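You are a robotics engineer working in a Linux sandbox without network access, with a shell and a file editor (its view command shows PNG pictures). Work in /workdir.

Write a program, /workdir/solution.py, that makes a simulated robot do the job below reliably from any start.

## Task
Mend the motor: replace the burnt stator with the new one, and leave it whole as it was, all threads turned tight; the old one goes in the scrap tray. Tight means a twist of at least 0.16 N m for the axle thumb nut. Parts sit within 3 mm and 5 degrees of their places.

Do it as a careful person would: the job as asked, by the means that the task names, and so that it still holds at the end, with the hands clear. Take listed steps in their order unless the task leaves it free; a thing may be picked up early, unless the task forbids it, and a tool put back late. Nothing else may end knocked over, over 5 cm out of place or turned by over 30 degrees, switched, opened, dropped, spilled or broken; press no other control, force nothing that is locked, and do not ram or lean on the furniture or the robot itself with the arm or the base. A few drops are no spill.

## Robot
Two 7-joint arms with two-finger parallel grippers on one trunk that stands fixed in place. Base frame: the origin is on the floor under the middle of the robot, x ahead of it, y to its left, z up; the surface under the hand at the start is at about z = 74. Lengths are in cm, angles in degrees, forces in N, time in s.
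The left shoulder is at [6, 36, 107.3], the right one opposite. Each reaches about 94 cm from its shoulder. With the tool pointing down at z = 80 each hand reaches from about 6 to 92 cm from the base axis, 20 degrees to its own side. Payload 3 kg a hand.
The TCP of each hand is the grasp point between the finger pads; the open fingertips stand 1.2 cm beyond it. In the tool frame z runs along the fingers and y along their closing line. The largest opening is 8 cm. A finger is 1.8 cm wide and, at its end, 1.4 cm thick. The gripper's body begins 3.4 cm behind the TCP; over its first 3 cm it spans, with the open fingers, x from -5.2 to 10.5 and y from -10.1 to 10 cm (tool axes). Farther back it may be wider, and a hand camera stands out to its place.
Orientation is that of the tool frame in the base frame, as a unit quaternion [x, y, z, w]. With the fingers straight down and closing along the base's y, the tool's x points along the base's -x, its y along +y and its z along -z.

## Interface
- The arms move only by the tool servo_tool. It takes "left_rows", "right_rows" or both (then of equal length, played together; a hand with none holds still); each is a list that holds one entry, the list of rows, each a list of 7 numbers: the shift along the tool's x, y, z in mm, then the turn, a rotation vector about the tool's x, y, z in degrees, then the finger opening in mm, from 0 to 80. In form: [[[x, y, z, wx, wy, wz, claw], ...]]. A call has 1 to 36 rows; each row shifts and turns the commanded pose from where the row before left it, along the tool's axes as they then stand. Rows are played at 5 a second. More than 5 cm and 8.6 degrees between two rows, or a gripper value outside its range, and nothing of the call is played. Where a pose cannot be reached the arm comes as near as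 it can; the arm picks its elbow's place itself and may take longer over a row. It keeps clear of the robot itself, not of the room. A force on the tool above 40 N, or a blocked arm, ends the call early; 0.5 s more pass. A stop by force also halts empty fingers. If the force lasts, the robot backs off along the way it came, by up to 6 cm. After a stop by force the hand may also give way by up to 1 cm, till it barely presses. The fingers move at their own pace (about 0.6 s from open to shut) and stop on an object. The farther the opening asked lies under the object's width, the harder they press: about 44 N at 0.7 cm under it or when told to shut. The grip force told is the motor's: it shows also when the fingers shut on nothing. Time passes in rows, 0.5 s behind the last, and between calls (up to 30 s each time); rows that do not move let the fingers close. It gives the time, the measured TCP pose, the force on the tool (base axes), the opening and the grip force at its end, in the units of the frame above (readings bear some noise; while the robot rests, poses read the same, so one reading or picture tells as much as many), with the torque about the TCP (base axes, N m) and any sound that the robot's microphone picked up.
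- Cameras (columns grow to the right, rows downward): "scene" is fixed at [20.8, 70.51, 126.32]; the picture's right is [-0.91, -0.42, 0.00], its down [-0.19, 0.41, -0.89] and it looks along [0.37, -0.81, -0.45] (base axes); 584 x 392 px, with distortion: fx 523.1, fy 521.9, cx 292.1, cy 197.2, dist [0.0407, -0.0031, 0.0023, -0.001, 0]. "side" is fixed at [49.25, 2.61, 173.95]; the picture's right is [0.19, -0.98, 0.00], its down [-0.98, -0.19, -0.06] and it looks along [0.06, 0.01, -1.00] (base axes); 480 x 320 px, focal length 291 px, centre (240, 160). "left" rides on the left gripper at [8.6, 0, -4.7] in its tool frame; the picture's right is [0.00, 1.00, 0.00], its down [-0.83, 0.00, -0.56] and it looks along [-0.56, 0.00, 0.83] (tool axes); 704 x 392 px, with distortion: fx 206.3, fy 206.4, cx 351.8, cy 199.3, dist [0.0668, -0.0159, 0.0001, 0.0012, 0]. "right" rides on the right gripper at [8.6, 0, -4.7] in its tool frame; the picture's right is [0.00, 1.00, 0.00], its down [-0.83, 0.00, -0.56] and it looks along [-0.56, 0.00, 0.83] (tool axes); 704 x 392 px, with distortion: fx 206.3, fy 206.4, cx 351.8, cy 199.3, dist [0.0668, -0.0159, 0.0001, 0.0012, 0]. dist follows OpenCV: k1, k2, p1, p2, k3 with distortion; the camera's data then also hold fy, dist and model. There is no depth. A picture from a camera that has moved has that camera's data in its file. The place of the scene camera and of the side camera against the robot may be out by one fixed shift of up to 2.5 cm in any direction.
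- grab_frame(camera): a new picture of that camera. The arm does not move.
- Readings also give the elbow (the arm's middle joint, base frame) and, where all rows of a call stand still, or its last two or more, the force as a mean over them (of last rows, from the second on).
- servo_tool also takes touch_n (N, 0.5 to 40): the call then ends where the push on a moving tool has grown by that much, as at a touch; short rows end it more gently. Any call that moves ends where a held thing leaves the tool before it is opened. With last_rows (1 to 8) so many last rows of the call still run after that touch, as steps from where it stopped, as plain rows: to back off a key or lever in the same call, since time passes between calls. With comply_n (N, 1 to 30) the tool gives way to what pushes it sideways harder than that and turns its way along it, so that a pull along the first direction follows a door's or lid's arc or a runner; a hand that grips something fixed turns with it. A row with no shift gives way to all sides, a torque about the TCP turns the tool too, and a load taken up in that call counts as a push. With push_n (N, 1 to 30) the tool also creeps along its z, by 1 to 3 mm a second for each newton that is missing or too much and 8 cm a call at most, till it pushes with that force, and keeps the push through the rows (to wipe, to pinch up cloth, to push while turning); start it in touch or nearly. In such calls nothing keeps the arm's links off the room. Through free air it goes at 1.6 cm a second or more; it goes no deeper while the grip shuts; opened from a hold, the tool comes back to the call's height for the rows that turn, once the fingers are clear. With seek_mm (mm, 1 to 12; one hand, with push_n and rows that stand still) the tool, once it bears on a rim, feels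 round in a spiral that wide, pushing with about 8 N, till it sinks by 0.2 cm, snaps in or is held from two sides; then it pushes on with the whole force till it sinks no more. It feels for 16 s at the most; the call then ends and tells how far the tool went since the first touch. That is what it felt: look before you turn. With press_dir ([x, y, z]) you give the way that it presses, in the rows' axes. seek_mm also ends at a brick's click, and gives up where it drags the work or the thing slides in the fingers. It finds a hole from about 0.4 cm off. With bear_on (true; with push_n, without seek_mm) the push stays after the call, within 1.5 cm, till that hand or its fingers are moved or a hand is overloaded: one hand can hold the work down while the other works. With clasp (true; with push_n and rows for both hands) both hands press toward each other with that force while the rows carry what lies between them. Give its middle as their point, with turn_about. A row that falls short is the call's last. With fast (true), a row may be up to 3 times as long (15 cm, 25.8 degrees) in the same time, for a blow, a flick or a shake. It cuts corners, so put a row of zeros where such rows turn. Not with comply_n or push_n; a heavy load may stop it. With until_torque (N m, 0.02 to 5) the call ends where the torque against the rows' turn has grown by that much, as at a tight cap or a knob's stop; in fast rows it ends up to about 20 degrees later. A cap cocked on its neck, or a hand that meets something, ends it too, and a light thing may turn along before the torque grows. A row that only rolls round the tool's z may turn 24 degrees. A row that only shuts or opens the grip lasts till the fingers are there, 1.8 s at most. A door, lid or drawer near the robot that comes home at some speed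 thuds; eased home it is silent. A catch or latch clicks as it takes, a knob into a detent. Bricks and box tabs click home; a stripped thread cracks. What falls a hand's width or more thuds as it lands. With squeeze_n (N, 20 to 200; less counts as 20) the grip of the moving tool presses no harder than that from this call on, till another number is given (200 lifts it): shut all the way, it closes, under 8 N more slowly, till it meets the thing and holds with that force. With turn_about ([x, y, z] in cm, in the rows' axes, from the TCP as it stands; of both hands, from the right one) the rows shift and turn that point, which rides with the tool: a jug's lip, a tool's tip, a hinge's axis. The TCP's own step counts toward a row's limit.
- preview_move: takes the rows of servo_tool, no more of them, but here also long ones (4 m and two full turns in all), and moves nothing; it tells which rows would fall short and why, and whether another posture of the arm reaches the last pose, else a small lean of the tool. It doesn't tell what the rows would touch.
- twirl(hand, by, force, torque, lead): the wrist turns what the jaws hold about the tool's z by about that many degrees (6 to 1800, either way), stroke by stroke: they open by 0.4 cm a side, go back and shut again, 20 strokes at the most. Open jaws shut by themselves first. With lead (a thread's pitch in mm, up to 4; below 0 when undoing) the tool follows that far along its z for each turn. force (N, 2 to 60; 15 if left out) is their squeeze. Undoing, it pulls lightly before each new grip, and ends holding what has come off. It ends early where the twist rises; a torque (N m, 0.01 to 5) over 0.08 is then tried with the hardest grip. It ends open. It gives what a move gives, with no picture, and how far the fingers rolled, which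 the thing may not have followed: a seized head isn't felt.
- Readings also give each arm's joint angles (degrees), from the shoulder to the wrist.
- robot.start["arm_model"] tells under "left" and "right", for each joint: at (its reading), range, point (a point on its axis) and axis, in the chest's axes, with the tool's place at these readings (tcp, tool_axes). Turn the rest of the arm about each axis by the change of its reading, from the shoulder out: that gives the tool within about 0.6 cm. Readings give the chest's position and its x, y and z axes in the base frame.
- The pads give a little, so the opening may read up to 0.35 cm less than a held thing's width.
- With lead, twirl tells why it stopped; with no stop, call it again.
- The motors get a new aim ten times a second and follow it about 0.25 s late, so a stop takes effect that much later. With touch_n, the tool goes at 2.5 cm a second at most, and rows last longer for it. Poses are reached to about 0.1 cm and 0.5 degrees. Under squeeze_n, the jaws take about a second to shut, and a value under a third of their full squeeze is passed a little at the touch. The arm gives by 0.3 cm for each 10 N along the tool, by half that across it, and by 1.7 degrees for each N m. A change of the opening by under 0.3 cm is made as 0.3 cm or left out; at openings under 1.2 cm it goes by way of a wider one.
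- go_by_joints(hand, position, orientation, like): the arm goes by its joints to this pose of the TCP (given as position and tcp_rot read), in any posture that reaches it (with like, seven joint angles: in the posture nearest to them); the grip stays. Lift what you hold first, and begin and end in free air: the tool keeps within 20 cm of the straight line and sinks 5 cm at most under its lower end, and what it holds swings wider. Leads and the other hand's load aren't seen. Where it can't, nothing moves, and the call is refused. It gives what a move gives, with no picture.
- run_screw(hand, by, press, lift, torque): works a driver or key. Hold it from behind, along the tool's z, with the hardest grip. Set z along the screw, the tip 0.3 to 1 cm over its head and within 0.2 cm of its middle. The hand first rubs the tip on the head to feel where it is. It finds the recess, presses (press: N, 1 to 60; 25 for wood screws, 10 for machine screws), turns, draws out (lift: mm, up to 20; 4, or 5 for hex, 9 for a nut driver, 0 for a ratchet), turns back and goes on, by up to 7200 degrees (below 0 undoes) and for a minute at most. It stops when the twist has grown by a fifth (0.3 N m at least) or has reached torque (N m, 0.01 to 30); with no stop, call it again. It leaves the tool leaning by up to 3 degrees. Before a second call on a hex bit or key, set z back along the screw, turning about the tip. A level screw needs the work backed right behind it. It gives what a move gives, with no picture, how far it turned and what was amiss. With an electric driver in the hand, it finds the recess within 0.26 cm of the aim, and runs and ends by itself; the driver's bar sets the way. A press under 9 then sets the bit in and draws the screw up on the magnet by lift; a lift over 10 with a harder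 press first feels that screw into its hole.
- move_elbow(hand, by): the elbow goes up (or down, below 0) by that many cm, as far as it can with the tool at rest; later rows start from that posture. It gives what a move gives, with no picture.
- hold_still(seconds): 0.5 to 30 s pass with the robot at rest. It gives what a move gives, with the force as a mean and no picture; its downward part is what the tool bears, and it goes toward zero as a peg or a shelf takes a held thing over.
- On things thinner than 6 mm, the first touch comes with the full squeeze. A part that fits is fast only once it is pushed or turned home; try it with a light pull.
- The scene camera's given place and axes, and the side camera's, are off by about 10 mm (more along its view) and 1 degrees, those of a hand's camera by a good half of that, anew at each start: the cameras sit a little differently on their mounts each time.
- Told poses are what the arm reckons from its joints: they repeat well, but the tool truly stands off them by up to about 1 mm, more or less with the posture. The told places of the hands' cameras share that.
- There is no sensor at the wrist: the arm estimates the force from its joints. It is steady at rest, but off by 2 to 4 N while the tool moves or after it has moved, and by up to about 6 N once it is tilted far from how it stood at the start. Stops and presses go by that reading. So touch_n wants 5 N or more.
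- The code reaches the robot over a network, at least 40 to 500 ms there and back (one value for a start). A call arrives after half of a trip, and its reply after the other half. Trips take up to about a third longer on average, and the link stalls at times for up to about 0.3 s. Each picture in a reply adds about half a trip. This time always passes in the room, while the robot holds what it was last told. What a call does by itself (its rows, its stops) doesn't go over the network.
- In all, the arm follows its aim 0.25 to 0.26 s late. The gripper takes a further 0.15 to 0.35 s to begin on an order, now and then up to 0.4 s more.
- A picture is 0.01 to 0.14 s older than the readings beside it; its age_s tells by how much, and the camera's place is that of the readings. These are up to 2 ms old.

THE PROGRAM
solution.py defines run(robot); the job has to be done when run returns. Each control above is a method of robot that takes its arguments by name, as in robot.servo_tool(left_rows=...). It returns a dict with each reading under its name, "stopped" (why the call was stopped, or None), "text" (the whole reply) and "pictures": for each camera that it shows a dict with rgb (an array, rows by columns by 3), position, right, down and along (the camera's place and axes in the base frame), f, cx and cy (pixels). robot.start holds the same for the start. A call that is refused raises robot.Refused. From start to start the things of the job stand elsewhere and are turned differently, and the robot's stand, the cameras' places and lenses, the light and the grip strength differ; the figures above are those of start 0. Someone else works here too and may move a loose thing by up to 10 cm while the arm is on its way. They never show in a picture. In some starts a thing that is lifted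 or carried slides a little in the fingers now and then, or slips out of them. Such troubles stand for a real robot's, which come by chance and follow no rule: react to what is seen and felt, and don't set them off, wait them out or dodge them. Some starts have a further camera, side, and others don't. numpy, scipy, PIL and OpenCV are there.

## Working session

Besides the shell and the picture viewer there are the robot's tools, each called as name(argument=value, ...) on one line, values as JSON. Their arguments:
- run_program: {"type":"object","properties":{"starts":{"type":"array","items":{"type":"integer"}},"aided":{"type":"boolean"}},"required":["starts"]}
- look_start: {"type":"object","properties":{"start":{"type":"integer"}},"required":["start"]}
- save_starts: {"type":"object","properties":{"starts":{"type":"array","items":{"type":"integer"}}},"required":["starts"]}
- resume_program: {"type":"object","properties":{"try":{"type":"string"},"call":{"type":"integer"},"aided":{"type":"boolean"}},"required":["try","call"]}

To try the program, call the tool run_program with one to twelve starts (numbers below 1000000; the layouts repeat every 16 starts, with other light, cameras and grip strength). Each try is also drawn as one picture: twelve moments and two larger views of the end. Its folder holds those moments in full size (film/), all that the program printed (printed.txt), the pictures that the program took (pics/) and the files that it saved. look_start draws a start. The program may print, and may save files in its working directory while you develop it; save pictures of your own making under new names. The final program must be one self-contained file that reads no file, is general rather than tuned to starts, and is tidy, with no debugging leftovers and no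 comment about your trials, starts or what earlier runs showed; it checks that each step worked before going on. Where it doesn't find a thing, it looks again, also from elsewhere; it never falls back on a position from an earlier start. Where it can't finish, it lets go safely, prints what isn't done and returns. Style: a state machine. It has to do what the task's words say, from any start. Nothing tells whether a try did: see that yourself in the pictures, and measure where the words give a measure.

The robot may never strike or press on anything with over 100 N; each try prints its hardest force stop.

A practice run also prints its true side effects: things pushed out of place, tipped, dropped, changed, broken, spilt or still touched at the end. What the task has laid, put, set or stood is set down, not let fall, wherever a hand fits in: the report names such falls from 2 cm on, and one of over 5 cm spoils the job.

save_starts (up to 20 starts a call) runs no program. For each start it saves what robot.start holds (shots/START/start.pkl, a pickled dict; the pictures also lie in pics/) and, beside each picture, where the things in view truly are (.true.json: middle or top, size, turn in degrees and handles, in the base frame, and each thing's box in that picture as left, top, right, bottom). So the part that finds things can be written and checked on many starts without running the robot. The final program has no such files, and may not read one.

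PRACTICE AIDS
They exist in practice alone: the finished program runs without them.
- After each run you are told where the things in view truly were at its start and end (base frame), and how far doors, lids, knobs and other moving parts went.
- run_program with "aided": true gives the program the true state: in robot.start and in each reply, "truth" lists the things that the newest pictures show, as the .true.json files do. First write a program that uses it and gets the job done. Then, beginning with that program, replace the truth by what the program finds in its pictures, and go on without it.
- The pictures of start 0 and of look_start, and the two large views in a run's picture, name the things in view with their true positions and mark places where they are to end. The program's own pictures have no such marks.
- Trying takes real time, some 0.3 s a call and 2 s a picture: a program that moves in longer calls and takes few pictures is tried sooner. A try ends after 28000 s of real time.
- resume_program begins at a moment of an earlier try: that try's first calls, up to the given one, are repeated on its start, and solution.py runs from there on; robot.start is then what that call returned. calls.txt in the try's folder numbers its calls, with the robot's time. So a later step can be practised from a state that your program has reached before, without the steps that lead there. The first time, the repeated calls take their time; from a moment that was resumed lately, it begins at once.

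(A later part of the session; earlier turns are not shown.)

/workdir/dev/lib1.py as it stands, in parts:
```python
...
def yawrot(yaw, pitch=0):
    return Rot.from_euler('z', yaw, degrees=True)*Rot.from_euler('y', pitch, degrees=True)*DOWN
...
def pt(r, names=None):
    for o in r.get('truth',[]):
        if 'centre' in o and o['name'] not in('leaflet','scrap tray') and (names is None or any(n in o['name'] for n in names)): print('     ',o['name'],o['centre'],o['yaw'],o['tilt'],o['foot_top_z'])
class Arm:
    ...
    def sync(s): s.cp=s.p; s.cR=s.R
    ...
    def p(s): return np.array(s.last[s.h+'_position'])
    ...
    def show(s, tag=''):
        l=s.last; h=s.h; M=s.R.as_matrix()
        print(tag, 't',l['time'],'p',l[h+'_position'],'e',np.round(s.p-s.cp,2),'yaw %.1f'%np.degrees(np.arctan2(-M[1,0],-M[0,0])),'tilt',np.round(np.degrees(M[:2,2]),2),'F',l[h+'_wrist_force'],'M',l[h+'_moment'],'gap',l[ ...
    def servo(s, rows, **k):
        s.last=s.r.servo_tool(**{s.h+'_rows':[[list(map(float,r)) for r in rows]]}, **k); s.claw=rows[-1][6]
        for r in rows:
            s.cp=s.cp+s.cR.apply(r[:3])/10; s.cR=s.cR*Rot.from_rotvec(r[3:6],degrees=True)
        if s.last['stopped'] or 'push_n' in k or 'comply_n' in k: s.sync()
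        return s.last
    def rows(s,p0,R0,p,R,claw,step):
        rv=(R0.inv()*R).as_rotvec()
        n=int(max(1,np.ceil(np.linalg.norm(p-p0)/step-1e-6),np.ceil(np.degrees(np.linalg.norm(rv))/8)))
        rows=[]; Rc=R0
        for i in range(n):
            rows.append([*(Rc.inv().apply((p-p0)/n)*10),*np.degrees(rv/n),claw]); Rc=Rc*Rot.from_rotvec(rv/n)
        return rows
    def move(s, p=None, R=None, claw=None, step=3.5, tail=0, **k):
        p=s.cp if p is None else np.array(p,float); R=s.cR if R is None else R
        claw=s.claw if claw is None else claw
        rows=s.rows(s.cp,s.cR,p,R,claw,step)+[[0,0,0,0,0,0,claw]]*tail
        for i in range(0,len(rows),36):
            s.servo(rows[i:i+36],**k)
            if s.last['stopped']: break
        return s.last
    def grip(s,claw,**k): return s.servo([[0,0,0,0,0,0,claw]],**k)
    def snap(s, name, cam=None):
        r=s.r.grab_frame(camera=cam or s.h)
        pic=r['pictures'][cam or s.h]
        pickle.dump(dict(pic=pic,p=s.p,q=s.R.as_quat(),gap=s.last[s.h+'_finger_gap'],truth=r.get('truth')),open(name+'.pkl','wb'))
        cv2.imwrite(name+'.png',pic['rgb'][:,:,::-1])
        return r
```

View /workdir/tmp/a.png

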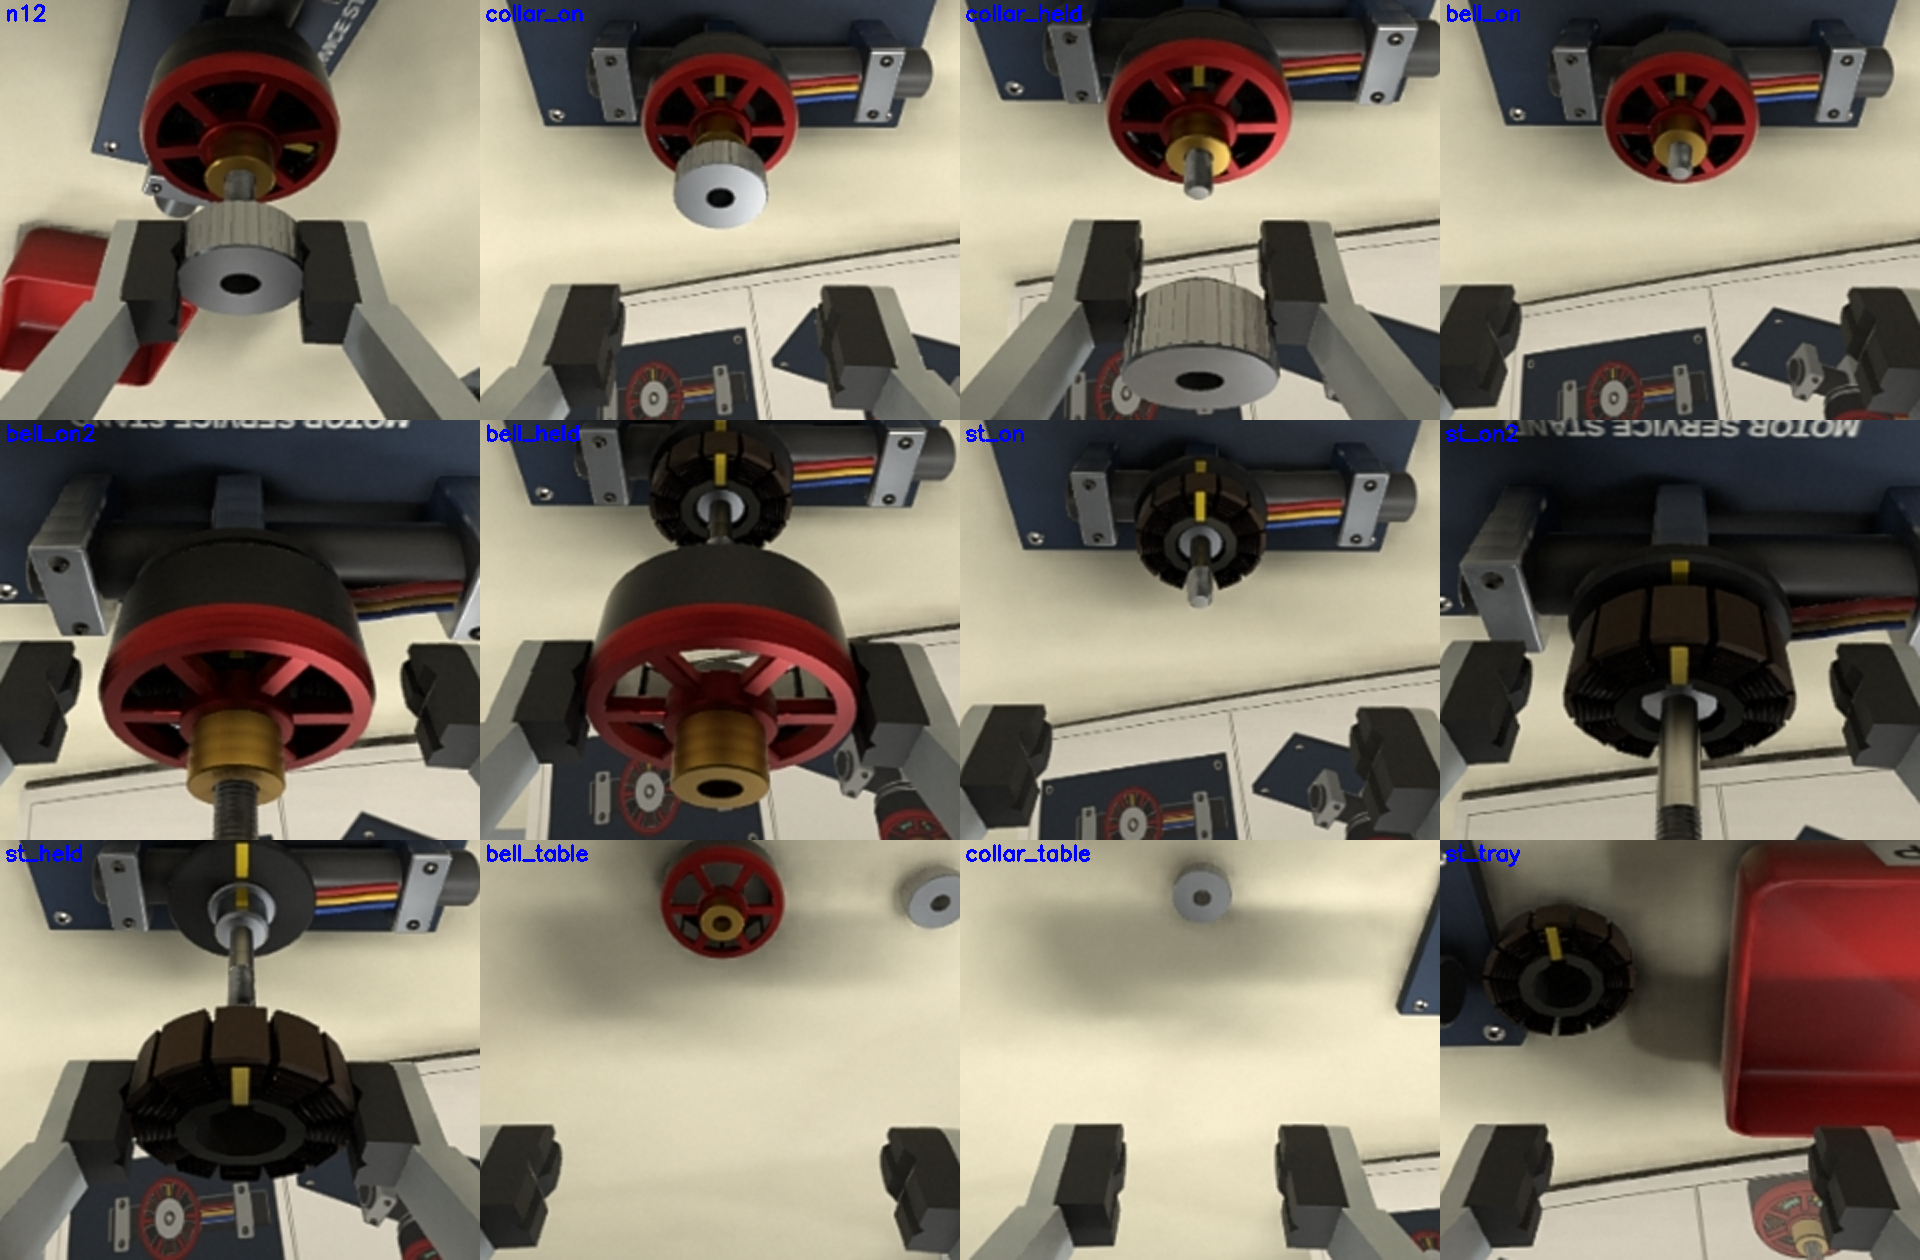

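```bash
cd /workdir; python3 - <<'EOF'
s=open('dev/lib1.py').read()
s=s.replace("""        rows=[]; Rc=R0
        for i in range(n):
            rows.append([*(Rc.inv().apply((p-p0)/n)*10),*np.degrees(rv/n),claw]); Rc=Rc*Rot.from_rotvec(rv/n)
        return rows""","""        rows=[]; Rc=R0; pc=p0
        for i in range(1,n+1):
            d=np.round(Rc.inv().apply(p0+(p-p0)*i/n-pc)*10,1); w=np.round((Rc.inv()*R0*Rot.from_rotvec(rv*i/n)).as_rotvec(degrees=True),1)
            rows.append([*d,*w,claw]); pc=pc+Rc.apply(d)/10; Rc=Rc*Rot.from_rotvec(w,degrees=True)
        return rows""")
open('dev/lib1.py','w').write(s)
EOF
cat > dev/e4.py <<'EOF'
def run(robot):
    a=Arm(robot,'right',35) if 'right_position' in robot.start else None
    x,y=65.5,-1.0
    def trial(dx,dy,dyaw,ztop,zend,name):
        a.move([x,y,ztop],yawrot(0)); a.move([x+dx,y+dy,ztop],yawrot(dyaw),tail=1)
        a.move([x+dx,y+dy,zend],step=0.15,touch_n=7); a.show('trial %s'%((dx,dy,dyaw),)); 
    for dx,dy,dyaw in [(0,0,0),(0.1,0,0),(0,0.1,0),(0.2,0,0),(0,0,3),(0,0,6),(0,0,12),(0,0,25)]:
        trial(dx,dy,dyaw,81.8,79.9,'burnt')
        if dyaw in(6,12): pt(a.snap('t%d'%dyaw),['burnt'])
    trial(0,0,0,81.8,79.9,'burnt'); pt(a.snap('t'),['burnt'])
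    a.grip(70); a.move([x,y,88])
    # collar off the bell
    a.move([62,-31.9,88],claw=40); a.move([62,-31.9,77.6]); a.grip(10); a.show('collar'); a.move([62,-31.9,82]); pt(a.snap('collar_held'),['collar'])
    a.move([55,-26,80]); a.move([55,-26,75.8]); a.move([55,-26,75],step=0.1,touch_n=5); a.show('put'); a.grip(40); a.move([55,-26,80]); pt(a.snap('collar_t1'),['collar'])
    a.move([62,-26,80]); pt(a.snap('collar_t2'),['collar'])
    a.move([62,-31.9,80],claw=78); a.snap('bell_t1'); a.move([62,-31.9,75.7]); a.grip(45); a.show('bell')
    a.move([62,-31.9,86]); a.move([x,y,86]); pt(a.snap('bell_held2'),['bell'])
    for dx,dy,dyaw in [(0.3,0,0),(0.2,0,0),(0,0.2,0),(0.1,0,0)]:
        trial(dx,dy,dyaw,83.5,82.2,'bell')
    trial(0,0,0,83.5,80.1,'bell'); pt(a.snap('t'),['bell'])
    a.grip(78); a.move([x,y,88]); pt(a.snap('bell_on'),['bell'])
    a.move([55,-26,88],claw=40); a.move([55,-26,75.35]); a.grip(10); a.show('collar'); a.move([55,-26,86]); a.move([x,y,86]); pt(a.snap('collar_held2'),['collar'])
    for dx,dy,dyaw in [(0.3,0,0),(0.2,0,0),(0,0.2,0),(0.1,0,0)]:
        trial(dx,dy,dyaw,84.7,83.2,'collar')
    trial(0,0,0,84.7,82.0,'collar'); pt(a.snap('t'),['collar'])
    a.grip(40); a.move([x,y,88]); pt(a.snap('collar_on'),['collar'])
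    a.move([62,-22,88],claw=50); a.move([62,-22,80]); a.snap('nut_t1'); a.move([62,-22,75.35]); a.grip(15); a.show('nut'); a.move([62,-22,86]); a.move([x,y,86]); pt(a.snap('nut_held2'),['nut'])
    a.move([x,y,84.7]); a.move(R=yawrot(110)); a.move([x,y,83.5],step=0.1,touch_n=5); a.show('nut touch'); pt(a.snap('t'),['nut'])
EOF
cat dev/lib1.py dev/e4.py > solution.py
```

```text
(no output)
```

resume_program(try="004_start0", call=113, aided=true)

```text
start 0: the program ran to its end; ended at 410 s after 108 calls; force stops 0; side effects: lm nut is still touched; picture: runs/005_start0/film.png
truly, at the start (base frame, cm): new stator middle [47.9, -11.1, 74.7], turned 106.0 degrees; brass collar middle [65.5, -1.0, 81.5], turned -90.0 degrees; motor bell middle [65.5, -1.0, 79.9], turned -90.0 degrees; axle thumb nut middle [65.5, -1.0, 82.6], turned -90.0 degrees; burnt stator middle [65.5, -1.0, 79.5], turned -90.0 degrees; scrap tray top [67.0, 23.0, 74.4], turned -90.0 degrees; scrap tray middle [67.0, 23.0, 75.5], turned -90.0 degrees
truly, at the end (base frame, cm): new stator middle [47.9, -11.1, 74.7], turned 106.0 degrees; brass collar middle [59.2, 0.1, 74.4], turned -14.0 degrees; motor bell middle [65.5, -1.0, 80.0], turned -92.0 degrees; axle thumb nut middle [65.5, -1.0, 83.3], turned 14.0 degrees; burnt stator middle [65.5, -1.0, 79.5], turned -90.0 degrees; scrap tray top [67.0, 23.0, 74.4], turned -90.0 degrees; scrap tray middle [67.0, 23.0, 75.5], turned -90.0 degrees; leaflet middle [91.5, 8.4, 87.3], turned -74.0 degrees
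e now lies on the row's line, as far along as the tool got 
trial (0, 0, 0) t 341.4 p [65.45, -1.0, 83.34] e [0. 0. 0.] yaw -0.1 tilt [-0.34  0.11] F [0.6, 0.4, 0.3] M [-0.12, 0.13, 0.0] gap 5.7 44.0 J7 35.8 stopped in row 5 (right hand): the force on the tool changed by as much as was asked; the commanded pose now lies on the row's line, as far along as the tool got 
      motor bell [65.7, -1.0, 82.8] -91.0 1 [81.6, 84.0]
      motor bell [65.5, -1.0, 80.0] -92.0 0 [78.8, 81.1]
collar t 351.9 p [55.18, -26.07, 75.31] e [ 0.18 -0.07 -0.04] yaw -0.1 tilt [-0.11  0.11] F [0.8, 0.8, 0.1] M [-0.16, 0.18, -0.15] gap 1.68 29.4 J7 16.6  
      brass collar [65.2, -1.0, 85.1] -101.0 0 [84.6, 85.5]
trial (0.3, 0, 0) t 362.7 p [65.83, -1.0, 83.21] e [0.03 0.   0.01] yaw -0.1 tilt [ 0.46 -0.23] F [1.2, 0.2, 0.7] M [-0.25, 0.23, 0.07] gap 1.68 30.0 J7 35.6  
trial (0.2, 0, 0) t 368.2 p [65.75, -1.0, 83.23] e [0.05 0.   0.03] yaw -0.1 tilt [ 0.46 -0.23] F [1.7, -0.7, 1.6] M [0.03, 0.32, 0.11] gap 1.68 30.0 J7 35.6  
trial (0, 0.2, 0) t 373.7 p [65.61, -0.9, 84.21] e [0. 0. 0.] yaw -0.2 tilt [ 0.46 -0.23] F [3.0, -1.9, 2.5] M [0.03, 0.35, 0.0] gap 1.6 43.1 J7 35.7 stopped in row 7 (right hand): the force on the tool changed by as much as was asked; the commanded pose now lies on the row's line, as far along as the tool got 
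trial (0.1, 0, 0) t 379.3 p [65.63, -0.99, 83.3] e [0.03 0.01 0.1 ] yaw 0.3 tilt [-0.23 -0.  ] F [4.6, -0.5, 1.3] M [0.08, 0.15, 0.13] gap 1.6 43.4 J7 34.8  
trial (0, 0, 0) t 384.1 p [65.43, -0.86, 84.34] e [0. 0. 0.] yaw 0.3 tilt [-0.34 -0.  ] F [0.6, 0.7, 2.1] M [-0.13, 0.24, 0.04] gap 1.6 43.4 J7 34.8 stopped in row 6 (right hand): the force on the tool changed by as much as was asked; the commanded pose now lies on the row's line, as far along as the tool got 
      brass collar [65.2, -0.9, 83.4] -111.0 0 [83.0, 83.9]
      brass collar [59.2, 0.1, 74.4] -14.0 180 [74.0, 74.9]
nut t 396.1 p [62.01, -22.07, 75.26] e [ 0.01 -0.07 -0.09] yaw 0.3 tilt [-0.23 -0.  ] F [1.5, 1.1, 0.8] M [-0.25, 0.3, -0.04] gap 2.7 43.8 J7 18.0  
      axle thumb nut [65.5, -1.1, 85.4] -95.0 0 [84.8, 86.1]
nut touch t 408.6 p [65.54, -1.06, 83.94] e [0. 0. 0.] yaw 109.7 tilt [0.13 0.19] F [1.0, 0.0, 2.0] M [-0.16, 0.06, 0.04] gap 2.7 43.9 J7 -64.9 stopped in row 9 (right hand): the force on the tool changed by as much as was asked; the commanded pose now lies on the row's line, as far along as the tool got 
      axle thumb nut [65.5, -1.0, 83.3] 14.0 0 [82.7, 84.0]
```

```bash
cd /workdir; ls -d runs/*; cat $(ls -d runs/* | tail -1)/printed.txt | cut -c1-230; tail -3 $(ls -d runs/* | tail -1)/calls.txt
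```

```text
runs/002_start0
runs/003_start0
runs/004_start0
runs/005_start0
trial (0, 0, 0) t 236.2 p [65.55, -1.0, 80.19] e [0.05 0.   0.29] yaw -0.1 tilt [0. 0.] F [-0.8, 1.4, 4.8] M [-0.31, 0.07, 0.0] gap 4.62 44.1 J7 38.7  
trial (0.1, 0, 0) t 241.3 p [65.62, -1.0, 81.28] e [0. 0. 0.] yaw -0.1 tilt [-0.11  0.  ] F [1.5, -1.2, 2.1] M [0.12, 0.22, -0.12] gap 4.62 44.1 J7 38.4 stopped in row 7 (right hand): the force on the tool changed by as much as wa
trial (0, 0.1, 0) t 247.6 p [65.53, -0.97, 80.2] e [0. 0. 0.] yaw -0.0 tilt [0. 0.] F [1.0, -0.5, 1.4] M [-0.16, 0.13, -0.09] gap 4.62 44.1 J7 38.6 stopped in row 13 (right hand): the force on the tool changed by as much as was as
trial (0.2, 0, 0) t 252.2 p [65.71, -0.9, 81.38] e [0. 0. 0.] yaw -0.1 tilt [-0.11  0.  ] F [-0.4, -0.6, 1.2] M [-0.01, 0.03, -0.14] gap 4.62 44.3 J7 38.3 stopped in row 6 (right hand): the force on the tool changed by as much as 
trial (0, 0, 3) t 258.4 p [65.51, -1.02, 80.22] e [ 0.01 -0.02  0.32] yaw 3.3 tilt [0.45 0.24] F [1.0, 0.1, 6.5] M [-0.04, -0.01, -0.17] gap 4.62 44.0 J7 35.6  
trial (0, 0, 6) t 264.6 p [65.51, -0.97, 80.22] e [0.01 0.03 0.32] yaw 6.0 tilt [0.56 0.26] F [1.9, 0.5, 6.3] M [-0.07, 0.21, -0.06] gap 4.62 44.0 J7 33.1  
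      burnt stator [65.5, -1.0, 79.5] -84.0 1 [78.8, 80.2]
trial (0, 0, 12) t 271.2 p [65.45, -0.99, 81.0] e [0. 0. 0.] yaw 12.1 tilt [0.33 0.15] F [1.9, -0.1, 1.0] M [-0.04, 0.26, -0.09] gap 4.62 43.9 J7 27.4 stopped in row 9 (right hand): the force on the tool changed by as much as was 
      burnt stator [65.4, -1.0, 80.3] -78.0 0 [79.6, 81.0]
trial (0, 0, 25) t 278.1 p [65.48, -1.02, 81.03] e [0. 0. 0.] yaw 25.0 tilt [-0.17 -0.27] F [1.5, 0.1, 2.0] M [0.03, 0.25, 0.07] gap 4.62 43.7 J7 15.6 stopped in row 9 (right hand): the force on the tool changed by as much as was 
trial (0, 0, 0) t 285.1 p [65.54, -1.0, 80.21] e [0. 0. 0.] yaw 0.2 tilt [0.11 0.  ] F [-0.3, 0.8, 0.7] M [-0.14, -0.1, 0.06] gap 4.62 44.0 J7 37.6 stopped in row 13 (right hand): the force on the tool changed by as much as was as
      burnt stator [65.5, -1.0, 79.5] -90.0 0 [78.8, 80.2]
collar t 295.2 p [61.96, -31.92, 77.55] e [-0.04 -0.02 -0.05] yaw 0.2 tilt [0.11 0.  ] F [1.8, 0.1, 1.5] M [0.01, 0.2, 0.0] gap 1.7 30.2 J7 9.5  
      brass collar [61.8, -31.9, 81.2] -100.0 2 [80.7, 81.7]
put t 302.9 p [55.0, -25.97, 75.26] e [0. 0. 0.] yaw 0.2 tilt [0.11 0.  ] F [1.0, -0.2, 1.8] M [0.03, 0.01, -0.09] gap 1.7 29.7 J7 18.6 stopped in row 7 (right hand): the force on the tool changed by as much as was asked; the comm
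      brass collar [54.9, -26.0, 74.4] -100.0 0 [74.0, 74.9]
      brass collar [54.9, -26.0, 74.4] -100.0 0 [74.0, 74.9]
bell t 314.0 p [61.99, -31.89, 75.67] e [-0.01  0.01 -0.03] yaw 0.2 tilt [0.11 0.  ] F [1.1, 0.6, 1.5] M [-0.15, 0.13, 0.02] gap 5.7 43.9 J7 9.6  
      motor bell [65.7, -1.1, 85.4] -90.0 0 [84.3, 86.6]
trial (0.3, 0, 0) t 323.6 p [65.85, -1.01, 83.39] e [0. 0. 0.] yaw 0.2 tilt [0.11 0.  ] F [0.5, 0.1, 1.4] M [-0.17, 0.14, 0.11] gap 5.7 44.2 J7 35.6 stopped in row 5 (right hand): the force on the tool changed by as much as was as
trial (0.2, 0, 0) t 328.0 p [65.63, -1.06, 83.4] e [0. 0. 0.] yaw -0.3 tilt [ 0.11 -0.  ] F [0.6, -0.9, 2.4] M [0.13, 0.18, 0.0] gap 5.7 43.6 J7 36.2 stopped in row 4 (right hand): the force on the tool changed by as much as was a
trial (0, 0.2, 0) t 332.5 p [65.53, -0.79, 83.39] e [0. 0. 0.] yaw 0.2 tilt [0.11 0.  ] F [0.9, -0.5, 0.7] M [0.01, 0.18, 0.11] gap 5.7 44.0 J7 35.9 stopped in row 5 (right hand): the force on the tool changed by as much as was as
trial (0.1, 0, 0) t 336.9 p [65.58, -0.97, 83.4] e [0. 0. 0.] yaw -0.1 tilt [-0.34  0.11] F [0.6, 2.1, 0.6] M [-0.44, 0.07, -0.12] gap 5.7 43.9 J7 35.7 stopped in row 4 (right hand): the force on the tool changed by as much as was
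trial (0, 0, 0) t 341.4 p [65.45, -1.0, 83.34] e [0. 0. 0.] yaw -0.1 tilt [-0.34  0.11] F [0.6, 0.4, 0.3] M [-0.12, 0.13, 0.0] gap 5.7 44.0 J7 35.8 stopped in row 5 (right hand): the force on the tool changed by as much as was ask
      motor bell [65.7, -1.0, 82.8] -91.0 1 [81.6, 84.0]
      motor bell [65.5, -1.0, 80.0] -92.0 0 [78.8, 81.1]
collar t 351.9 p [55.18, -26.07, 75.31] e [ 0.18 -0.07 -0.04] yaw -0.1 tilt [-0.11  0.11] F [0.8, 0.8, 0.1] M [-0.16, 0.18, -0.15] gap 1.68 29.4 J7 16.6  
      brass collar [65.2, -1.0, 85.1] -101.0 0 [84.6, 85.5]
trial (0.3, 0, 0) t 362.7 p [65.83, -1.0, 83.21] e [0.03 0.   0.01] yaw -0.1 tilt [ 0.46 -0.23] F [1.2, 0.2, 0.7] M [-0.25, 0.23, 0.07] gap 1.68 30.0 J7 35.6  
trial (0.2, 0, 0) t 368.2 p [65.75, -1.0, 83.23] e [0.05 0.   0.03] yaw -0.1 tilt [ 0.46 -0.23] F [1.7, -0.7, 1.6] M [0.03, 0.32, 0.11] gap 1.68 30.0 J7 35.6  
trial (0, 0.2, 0) t 373.7 p [65.61, -0.9, 84.21] e [0. 0. 0.] yaw -0.2 tilt [ 0.46 -0.23] F [3.0, -1.9, 2.5] M [0.03, 0.35, 0.0] gap 1.6 43.1 J7 35.7 stopped in row 7 (right hand): the force on the tool changed by as much as was a
trial (0.1, 0, 0) t 379.3 p [65.63, -0.99, 83.3] e [0.03 0.01 0.1 ] yaw 0.3 tilt [-0.23 -0.  ] F [4.6, -0.5, 1.3] M [0.08, 0.15, 0.13] gap 1.6 43.4 J7 34.8  
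trial (0, 0, 0) t 384.1 p [65.43, -0.86, 84.34] e [0. 0. 0.] yaw 0.3 tilt [-0.34 -0.  ] F [0.6, 0.7, 2.1] M [-0.13, 0.24, 0.04] gap 1.6 43.4 J7 34.8 stopped in row 6 (right hand): the force on the tool changed by as much as was as
      brass collar [65.2, -0.9, 83.4] -111.0 0 [83.0, 83.9]
      brass collar [59.2, 0.1, 74.4] -14.0 180 [74.0, 74.9]
nut t 396.1 p [62.01, -22.07, 75.26] e [ 0.01 -0.07 -0.09] yaw 0.3 tilt [-0.23 -0.  ] F [1.5, 1.1, 0.8] M [-0.25, 0.3, -0.04] gap 2.7 43.8 J7 18.0  
      axle thumb nut [65.5, -1.1, 85.4] -95.0 0 [84.8, 86.1]
nut touch t 408.6 p [65.54, -1.06, 83.94] e [0. 0. 0.] yaw 109.7 tilt [0.13 0.19] F [1.0, 0.0, 2.0] M [-0.16, 0.06, 0.04] gap 2.7 43.9 J7 -64.9 stopped in row 9 (right hand): the force on the tool changed by as much as was asked; 
      axle thumb nut [65.5, -1.0, 83.3] 14.0 0 [82.7, 84.0]
219 405.9 s servo_tool
220 408.6 s servo_tool
221 409.2 s grab_frame
```

```bash
cd /workdir/runs/005_start0; python3 -c "
import cv2,numpy as np
def c(n,x=272,y=232,w=160,h=140,k=4):
    im=cv2.imread(n+'.png')
    im=cv2.resize(im[y:y+h,x:x+w],None,fx=k,fy=k,interpolation=cv2.INTER_CUBIC); cv2.putText(im,n,(5,20),0,0.7,(255,0,0),2); return im
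ims=[c('collar_held'),c('collar_held2'),c('nut_held2'),c('collar_t1',y=160),c('collar_t2',y=30),c('bell_t1',y=160)]
cv2.imwrite('../../tmp/a.png',np.vstack([np.hstack(ims[i:i+3]) for i in (0,3)]))
"
```

```text
(no output)
```

View /workdir/tmp/a.png

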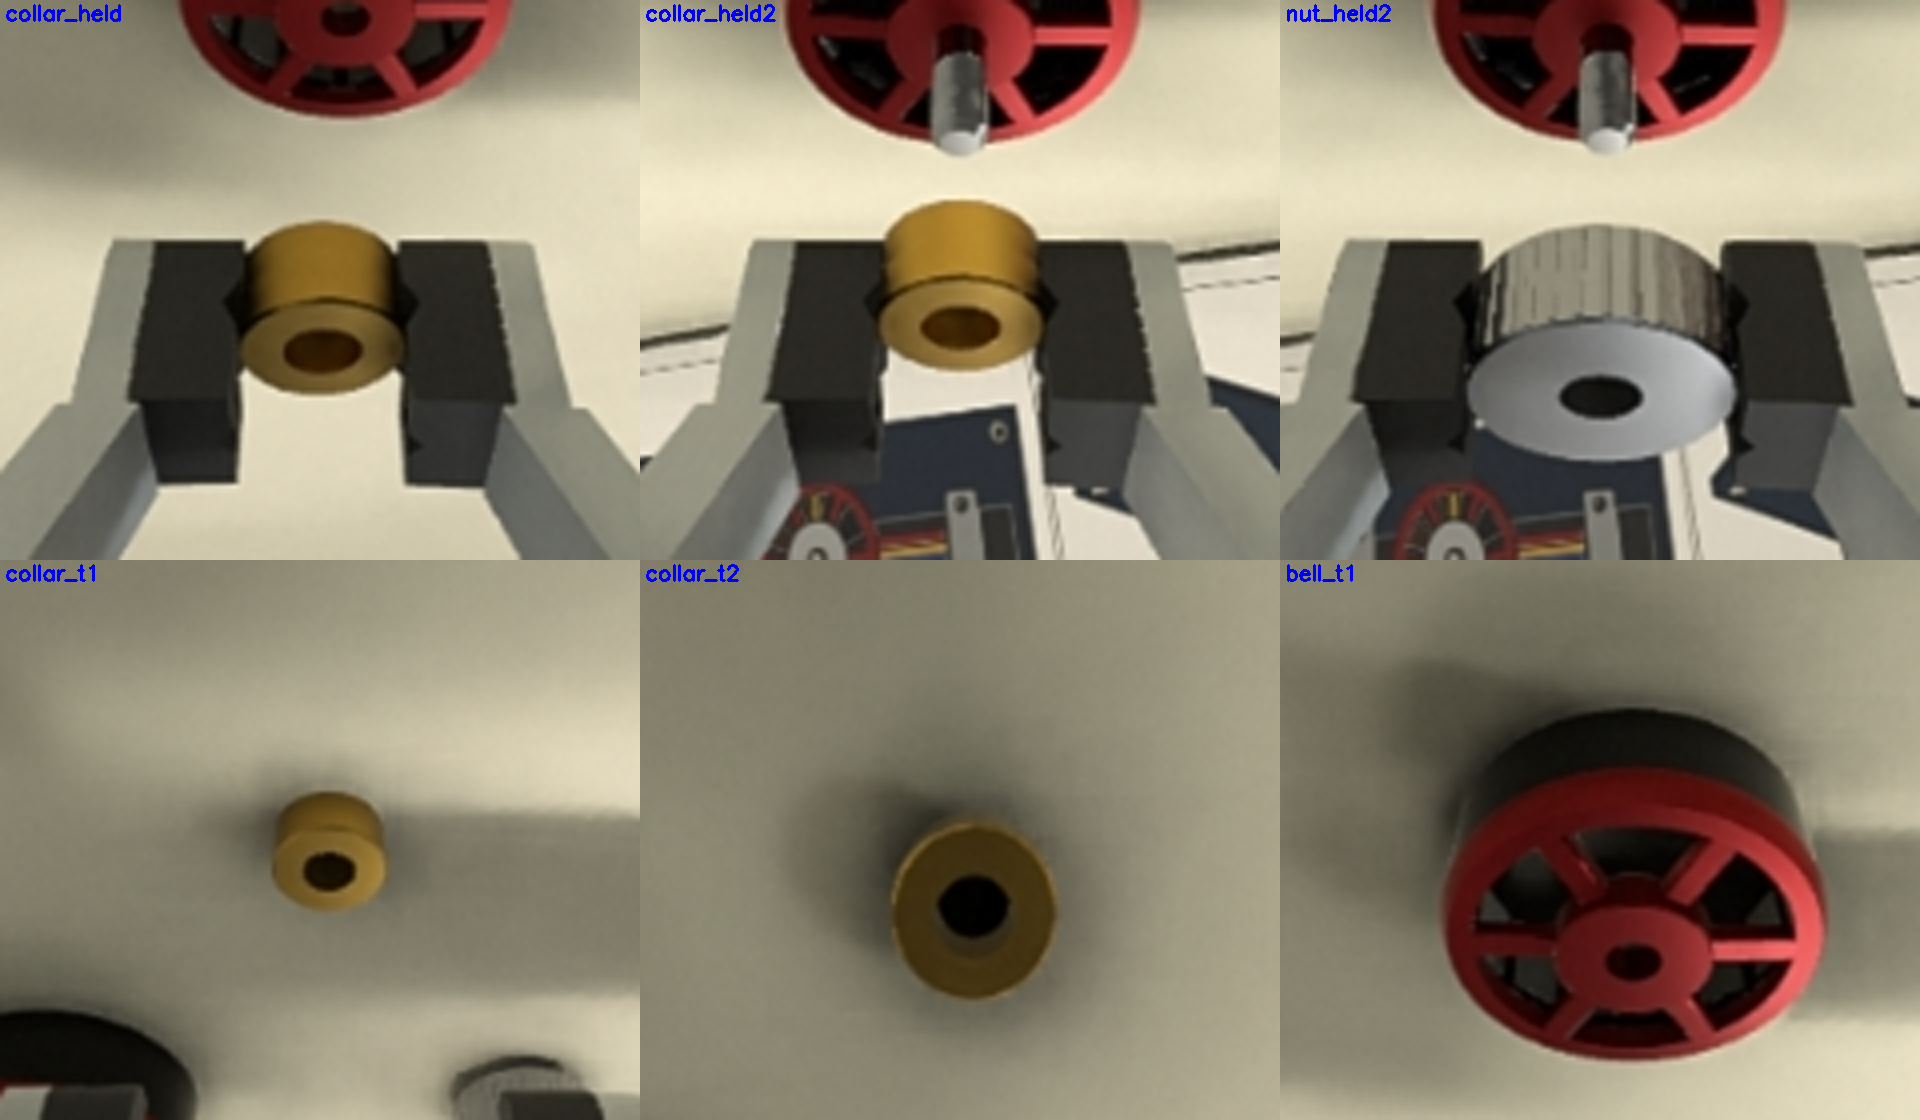

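```bash
cd /workdir; grep -n "87.8\|88.3\|86.7" runs/004_start0/calls.txt; cat > dev/e5.py <<'EOF'
def run(robot):
    a=Arm(robot,'right',20)
    x,y=65.5,-1.0
    a.move([x,y,85.5],yawrot(110)); a.show('up'); pt(a.snap('t'),['nut'])
    a.move([x+0.05,y,84.5],yawrot(110),tail=1)
    a.move([x+0.05,y,83.5],step=0.1,touch_n=5); a.show('nut touch'); pt(a.snap('t'),['nut'])
    a.move([x,y,a.p[2]-0.15]); a.show('preload')
    for i in range(17):
        a.servo([[0,0,0,0,0,0,20]]); y0=a.cR; m0=a.last['right_moment'][2]
        a.servo([[0,0,0.1 if k<6 else 0,0,0,22.5,20] for k in range(8)],until_torque=0.1); a.show('turn%d'%i); st=a.last['stopped']
        if i<5 or i>10 or st: pt(a.snap('t'),['nut'])
        if i in (1,2,3):
            a.servo([[0,0,-3,0,0,0,20]]); a.show('   pull'); a.servo([[0,0,3,0,0,0,20]])
        M=a.cR.as_matrix(); yaw=np.degrees(np.arctan2(-M[1,0],-M[0,0]))
        a.servo([[0,0,0,0,0,0,36]]+[[0,0,0,0,0,round((yaw-110)/8,1),36]]*8)
        if st and i>10: break
    for tq in (0.2,0.3):
        a.move([x,y,83.2],yawrot(100))
        a.last=robot.twirl(hand='right',by=90,force=20,lead=1.25,torque=tq); a.claw=a.last['right_finger_gap']*10; a.sync(); a.show('twirl'); print(a.last['stopped']); pt(a.snap('t'),['nut'])
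    a.move([x,y,83.2],yawrot(0)); a.grip(10); a.last=robot.hold_still(seconds=1); a.show('still')
    for i in range(12):
        a.servo([[0,0,0,0,0,-1,10]]+[[0,0,0,0,0,0,10]]*2); a.show('undo')
    pt(a.snap('t'),['nut'])
EOF
cat dev/lib1.py dev/e5.py > solution.py
```

```text
30:30 86.7 s servo_tool
31:31 87.8 s servo_tool
32:32 88.3 s grab_frame
```

resume_program(try="004_start0", call=31, aided=true)

```text
start 0: the program ran to its end; ended at 251 s after 84 calls; force stops 0; side effects: lm nut is still touched; picture: runs/006_start0/film.png
truly, at the start (base frame, cm): new stator middle [47.9, -11.1, 74.7], turned 106.0 degrees; brass collar middle [65.5, -1.0, 81.5], turned -90.0 degrees; motor bell middle [65.5, -1.0, 79.9], turned -90.0 degrees; axle thumb nut middle [65.5, -1.0, 82.6], turned -90.0 degrees; burnt stator middle [65.5, -1.0, 79.5], turned -90.0 degrees; scrap tray top [67.0, 23.0, 74.4], turned -90.0 degrees; scrap tray middle [67.0, 23.0, 75.5], turned -90.0 degrees
truly, at the end (base frame, cm): new stator middle [47.9, -11.1, 74.7], turned 106.0 degrees; brass collar middle [65.5, -1.0, 81.5], turned -90.0 degrees; motor bell middle [65.5, -1.0, 79.9], turned -90.0 degrees; axle thumb nut middle [65.5, -1.0, 82.8], turned 44.0 degrees; burnt stator middle [65.5, -1.0, 79.5], turned -90.0 degrees; scrap tray top [67.0, 23.0, 74.4], turned -90.0 degrees; scrap tray middle [67.0, 23.0, 75.5], turned -90.0 degrees; leaflet middle [91.5, 8.4, 87.3], turned -74.0 degrees
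142.0 0 [82.2, 83.5]
twirl t 212.4 p [65.54, -1.0, 83.13] e [0. 0. 0.] yaw 10.0 tilt [-0.09 -0.24] F [-0.1, 0.1, 1.2] M [-0.11, -0.12, -0.03] gap 4.08 0.1 J7 24.6  ['fingers rolled: 90.0', 'strokes: 2']
None
      axle thumb nut [65.5, -1.0, 82.9] 124.0 0 [82.2, 83.5]
twirl t 225.4 p [65.54, -0.99, 83.15] e [0. 0. 0.] yaw 9.9 tilt [ 0.24 -0.09] F [0.6, 0.4, 1.1] M [-0.01, 0.12, -0.1] gap 4.06 0.0 J7 24.5  ['fingers rolled: 90.0', 'strokes: 2']
None
      axle thumb nut [65.5, -1.0, 82.8] 33.0 0 [82.2, 83.5]
still t 231.2 p [65.53, -0.99, 83.26] e [0.03 0.01 0.06] yaw -0.0 tilt [0.   0.34] F [-0.5, -2.6, 1.8] M [0.01, 0.01, -0.05] gap 2.64 43.8 J7 33.1  
undo t 232.7 p [65.53, -0.99, 83.26] e [0.03 0.01 0.06] yaw 1.0 tilt [-0.    0.34] F [0.4, -0.5, 1.4] M [-0.18, -0.06, -0.11] gap 2.64 43.6 J7 32.1  
undo t 234.3 p [65.53, -0.99, 83.26] e [0.03 0.01 0.06] yaw 1.9 tilt [-0.    0.23] F [0.6, -0.2, 2.2] M [0.02, -0.05, -0.04] gap 2.64 44.0 J7 31.3  
undo t 235.9 p [65.53, -0.99, 83.26] e [0.03 0.01 0.06] yaw 3.0 tilt [-0.01  0.23] F [0.6, 1.1, 1.9] M [-0.05, -0.08, 0.03] gap 2.64 43.9 J7 30.4  
undo t 237.5 p [65.53, -0.99, 83.26] e [0.03 0.01 0.06] yaw 4.0 tilt [-0.01  0.23] F [0.9, 0.9, 0.7] M [-0.1, 0.12, -0.12] gap 2.64 43.8 J7 29.5  
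undo t 239.0 p [65.53, -0.99, 83.26] e [0.03 0.01 0.06] yaw 5.0 tilt [-0.01  0.23] F [0.3, 0.5, 0.6] M [-0.1, 0.03, -0.15] gap 2.64 44.1 J7 28.6  
undo t 240.6 p [65.53, -0.99, 83.26] e [0.03 0.01 0.06] yaw 5.8 tilt [-0.01  0.23] F [0.3, 1.3, -0.6] M [0.0, 0.06, -0.26] gap 2.64 44.3 J7 27.7  
undo t 242.3 p [65.53, -0.99, 83.26] e [0.03 0.01 0.06] yaw 6.9 tilt [-0.01  0.23] F [0.7, -0.4, 0.6] M [0.23, -0.05, -0.06] gap 2.64 44.4 J7 26.8  
undo t 243.8 p [65.53, -0.99, 83.26] e [0.03 0.01 0.06] yaw 7.9 tilt [-0.02  0.23] F [0.8, -0.4, 2.0] M [-0.03, 0.1, 0.05] gap 2.64 44.2 J7 26.0  
undo t 245.4 p [65.53, -0.99, 83.26] e [0.03 0.01 0.06] yaw 8.8 tilt [-0.02  0.23] F [-0.2, -1.0, 2.1] M [0.07, 0.01, -0.18] gap 2.64 44.3 J7 25.1  
undo t 247.0 p [65.53, -0.99, 83.26] e [0.03 0.01 0.06] yaw 9.9 tilt [-0.02  0.23] F [1.0, 0.6, 1.4] M [-0.2, 0.16, 0.07] gap 2.64 43.8 J7 24.2  
undo t 248.6 p [65.53, -0.99, 83.26] e [0.03 0.01 0.06] yaw 10.8 tilt [-0.02  0.23] F [1.4, 1.5, -0.1] M [-0.19, 0.26, -0.08] gap 2.64 43.8 J7 23.3  
undo t 250.1 p [65.53, -0.99, 83.27] e [0.03 0.01 0.07] yaw 11.8 tilt [-0.02  0.23] F [1.1, 1.0, 0.1] M [-0.17, 0.23, -0.11] gap 2.64 44.2 J7 22.4  
      axle thumb nut [65.5, -1.0, 82.8] 44.0 0 [82.2, 83.5]
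```

```bash
cd /workdir; cat $(ls -d runs/* | tail -1)/printed.txt | cut -c1-330
```

```text
up t 89.0 p [65.55, -1.11, 85.45] e [ 0.05 -0.11 -0.05] yaw 110.0 tilt [ 0. -0.] F [1.8, -0.2, 1.9] M [0.0, 0.21, -0.29] gap 2.54 30.5 J7 -62.3  
      axle thumb nut [65.5, -1.1, 84.6] 88.0 0 [83.9, 85.2]
nut touch t 93.4 p [65.54, -1.06, 84.23] e [0. 0. 0.] yaw 110.0 tilt [ 0. -0.] F [0.0, 0.4, 1.2] M [-0.13, -0.02, -0.08] gap 2.54 30.0 J7 -62.0 stopped in row 6 (right hand): the force on the tool changed by as much as was asked; the commanded pose now lies on the row's line, as far along as the tool got 
      axle thumb nut [65.5, -1.0, 83.3] 88.0 0 [82.7, 84.0]
preload t 95.3 p [65.54, -1.06, 84.23] e [ 0.04 -0.06  0.15] yaw 110.0 tilt [ 0. -0.] F [-0.3, -0.7, 3.3] M [-0.09, 0.01, -0.08] gap 2.54 29.7 J7 -62.0  
turn0 t 97.7 p [65.54, -1.06, 84.23] e [0. 0. 0.] yaw 102.3 tilt [ 0. -0.] F [1.8, -2.2, 1.8] M [0.05, 0.06, -0.02] gap 2.54 30.2 J7 -55.2 stopped in row 2 (right hand): the torque grew by the amount asked; the commanded pose is now the measured one 
      axle thumb nut [65.5, -1.0, 83.3] 80.0 0 [82.7, 84.0]
turn1 t 105.8 p [65.5, -0.97, 84.15] e [-0.04  0.09 -0.02] yaw -70.4 tilt [0. 0.] F [-0.8, 3.9, 1.4] M [-0.06, 0.01, -0.32] gap 2.52 35.8 J7 101.2  
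      axle thumb nut [65.5, -1.0, 83.3] -93.0 0 [82.6, 83.9]
   pull t 107.7 p [65.5, -0.97, 84.15] e [-0.04  0.09 -0.32] yaw -70.4 tilt [0. 0.] F [1.4, 5.6, -4.2] M [-0.05, -0.02, -0.32] gap 2.52 36.3 J7 101.2  
turn2 t 116.9 p [65.49, -0.97, 84.03] e [-0.05  0.09 -0.08] yaw -70.4 tilt [0.04 0.25] F [0.5, 4.9, 0.3] M [0.06, 0.0, -0.16] gap 2.52 34.7 J7 101.0  
      axle thumb nut [65.5, -1.0, 83.2] 86.0 0 [82.6, 83.9]
   pull t 118.8 p [65.49, -0.97, 84.03] e [-0.05  0.09 -0.38] yaw -70.4 tilt [0.04 0.25] F [3.7, 5.7, -5.9] M [0.11, -0.05, -0.16] gap 2.52 34.4 J7 101.0  
turn3 t 128.1 p [65.5, -0.99, 83.99] e [-0.04  0.07 -0.06] yaw -70.6 tilt [0.07 0.09] F [-1.2, 4.3, 1.3] M [-0.06, 0.02, -0.2] gap 2.52 34.1 J7 101.1  
      axle thumb nut [65.5, -1.0, 83.2] -94.0 0 [82.5, 83.8]
   pull t 130.0 p [65.5, -0.99, 83.99] e [-0.04  0.07 -0.36] yaw -70.6 tilt [-0.03  0.16] F [1.0, 6.9, -4.1] M [-0.04, 0.0, -0.21] gap 2.52 34.3 J7 101.1  
turn4 t 139.6 p [65.48, -0.93, 83.94] e [-0.06  0.13 -0.05] yaw -70.3 tilt [-0.03  0.16] F [-2.1, 5.5, 1.5] M [-0.28, 0.04, -0.09] gap 2.52 34.4 J7 100.0  
      axle thumb nut [65.5, -1.0, 83.1] 87.0 0 [82.4, 83.7]
turn5 t 146.6 p [65.54, -1.07, 83.94] e [0. 0. 0.] yaw 106.9 tilt [-0.02  0.16] F [1.1, -0.4, 1.0] M [-0.07, 0.05, -0.2] gap 2.52 34.0 J7 -60.9 stopped in row 2 (right hand): the torque grew by the amount asked; the commanded pose is now the measured one 
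      axle thumb nut [65.5, -1.0, 83.1] 84.0 0 [82.4, 83.7]
turn6 t 153.4 p [65.53, -1.06, 83.96] e [0. 0. 0.] yaw 106.4 tilt [0.05 0.25] F [1.2, 0.1, 1.8] M [0.11, -0.01, -0.03] gap 2.52 34.6 J7 -60.5 stopped in row 2 (right hand): the torque grew by the amount asked; the commanded pose is now the measured one 
      axle thumb nut [65.5, -1.0, 83.1] 85.0 0 [82.4, 83.7]
turn7 t 160.6 p [65.53, -1.01, 84.0] e [0. 0. 0.] yaw 75.0 tilt [0.2 0.3] F [1.6, -1.5, 0.7] M [0.04, 0.07, -0.09] gap 2.52 34.3 J7 -32.2 stopped in row 3 (right hand): the torque grew by the amount asked; the commanded pose is now the measured one 
      axle thumb nut [65.5, -1.0, 83.1] 53.0 0 [82.4, 83.7]
turn8 t 168.9 p [65.51, -1.02, 83.92] e [-0.02 -0.01 -0.02] yaw -69.9 tilt [0.17 0.44] F [0.5, -0.6, 0.1] M [-0.04, 0.08, 0.02] gap 2.62 43.2 J7 97.6  
turn9 t 175.2 p [65.52, -1.02, 83.9] e [0. 0. 0.] yaw 98.8 tilt [0.04 0.57] F [1.2, 0.9, 2.0] M [0.0, -0.05, -0.06] gap 2.62 43.0 J7 -54.3 stopped in row 2 (right hand): the torque grew by the amount asked; the commanded pose is now the measured one 
      axle thumb nut [65.5, -1.0, 83.0] -140.0 0 [82.4, 83.7]
turn10 t 183.2 p [65.49, -0.99, 83.78] e [-0.03  0.03 -0.06] yaw -69.9 tilt [0.23 0.54] F [2.2, 0.6, 0.8] M [0.12, 0.28, 0.03] gap 2.52 34.6 J7 97.2  
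turn11 t 191.0 p [65.5, -0.96, 83.77] e [-0.02  0.06 -0.01] yaw -70.0 tilt [0.17 0.44] F [1.4, 1.1, 2.0] M [-0.08, 0.18, 0.02] gap 2.52 30.6 J7 97.5  
      axle thumb nut [65.5, -1.0, 82.9] -137.0 0 [82.2, 83.5]
turn12 t 198.0 p [65.53, -1.05, 83.77] e [0. 0. 0.] yaw 105.3 tilt [-0.16  0.55] F [1.7, 3.4, 2.1] M [-0.35, 0.08, -0.08] gap 2.52 30.1 J7 -60.4 stopped in row 2 (right hand): the torque grew by the amount asked; the commanded pose is now the measured one 
      axle thumb nut [65.5, -1.0, 82.9] -142.0 0 [82.2, 83.5]
twirl t 212.4 p [65.54, -1.0, 83.13] e [0. 0. 0.] yaw 10.0 tilt [-0.09 -0.24] F [-0.1, 0.1, 1.2] M [-0.11, -0.12, -0.03] gap 4.08 0.1 J7 24.6  ['fingers rolled: 90.0', 'strokes: 2']
None
      axle thumb nut [65.5, -1.0, 82.9] 124.0 0 [82.2, 83.5]
twirl t 225.4 p [65.54, -0.99, 83.15] e [0. 0. 0.] yaw 9.9 tilt [ 0.24 -0.09] F [0.6, 0.4, 1.1] M [-0.01, 0.12, -0.1] gap 4.06 0.0 J7 24.5  ['fingers rolled: 90.0', 'strokes: 2']
None
      axle thumb nut [65.5, -1.0, 82.8] 33.0 0 [82.2, 83.5]
still t 231.2 p [65.53, -0.99, 83.26] e [0.03 0.01 0.06] yaw -0.0 tilt [0.   0.34] F [-0.5, -2.6, 1.8] M [0.01, 0.01, -0.05] gap 2.64 43.8 J7 33.1  
undo t 232.7 p [65.53, -0.99, 83.26] e [0.03 0.01 0.06] yaw 1.0 tilt [-0.    0.34] F [0.4, -0.5, 1.4] M [-0.18, -0.06, -0.11] gap 2.64 43.6 J7 32.1  
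undo t 234.3 p [65.53, -0.99, 83.26] e [0.03 0.01 0.06] yaw 1.9 tilt [-0.    0.23] F [0.6, -0.2, 2.2] M [0.02, -0.05, -0.04] gap 2.64 44.0 J7 31.3  
undo t 235.9 p [65.53, -0.99, 83.26] e [0.03 0.01 0.06] yaw 3.0 tilt [-0.01  0.23] F [0.6, 1.1, 1.9] M [-0.05, -0.08, 0.03] gap 2.64 43.9 J7 30.4  
undo t 237.5 p [65.53, -0.99, 83.26] e [0.03 0.01 0.06] yaw 4.0 tilt [-0.01  0.23] F [0.9, 0.9, 0.7] M [-0.1, 0.12, -0.12] gap 2.64 43.8 J7 29.5  
undo t 239.0 p [65.53, -0.99, 83.26] e [0.03 0.01 0.06] yaw 5.0 tilt [-0.01  0.23] F [0.3, 0.5, 0.6] M [-0.1, 0.03, -0.15] gap 2.64 44.1 J7 28.6  
undo t 240.6 p [65.53, -0.99, 83.26] e [0.03 0.01 0.06] yaw 5.8 tilt [-0.01  0.23] F [0.3, 1.3, -0.6] M [0.0, 0.06, -0.26] gap 2.64 44.3 J7 27.7  
undo t 242.3 p [65.53, -0.99, 83.26] e [0.03 0.01 0.06] yaw 6.9 tilt [-0.01  0.23] F [0.7, -0.4, 0.6] M [0.23, -0.05, -0.06] gap 2.64 44.4 J7 26.8  
undo t 243.8 p [65.53, -0.99, 83.26] e [0.03 0.01 0.06] yaw 7.9 tilt [-0.02  0.23] F [0.8, -0.4, 2.0] M [-0.03, 0.1, 0.05] gap 2.64 44.2 J7 26.0  
undo t 245.4 p [65.53, -0.99, 83.26] e [0.03 0.01 0.06] yaw 8.8 tilt [-0.02  0.23] F [-0.2, -1.0, 2.1] M [0.07, 0.01, -0.18] gap 2.64 44.3 J7 25.1  
undo t 247.0 p [65.53, -0.99, 83.26] e [0.03 0.01 0.06] yaw 9.9 tilt [-0.02  0.23] F [1.0, 0.6, 1.4] M [-0.2, 0.16, 0.07] gap 2.64 43.8 J7 24.2  
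undo t 248.6 p [65.53, -0.99, 83.26] e [0.03 0.01 0.06] yaw 10.8 tilt [-0.02  0.23] F [1.4, 1.5, -0.1] M [-0.19, 0.26, -0.08] gap 2.64 43.8 J7 23.3  
undo t 250.1 p [65.53, -0.99, 83.27] e [0.03 0.01 0.07] yaw 11.8 tilt [-0.02  0.23] F [1.1, 1.0, 0.1] M [-0.17, 0.23, -0.11] gap 2.64 44.2 J7 22.4  
      axle thumb nut [65.5, -1.0, 82.8] 44.0 0 [82.2, 83.5]
```

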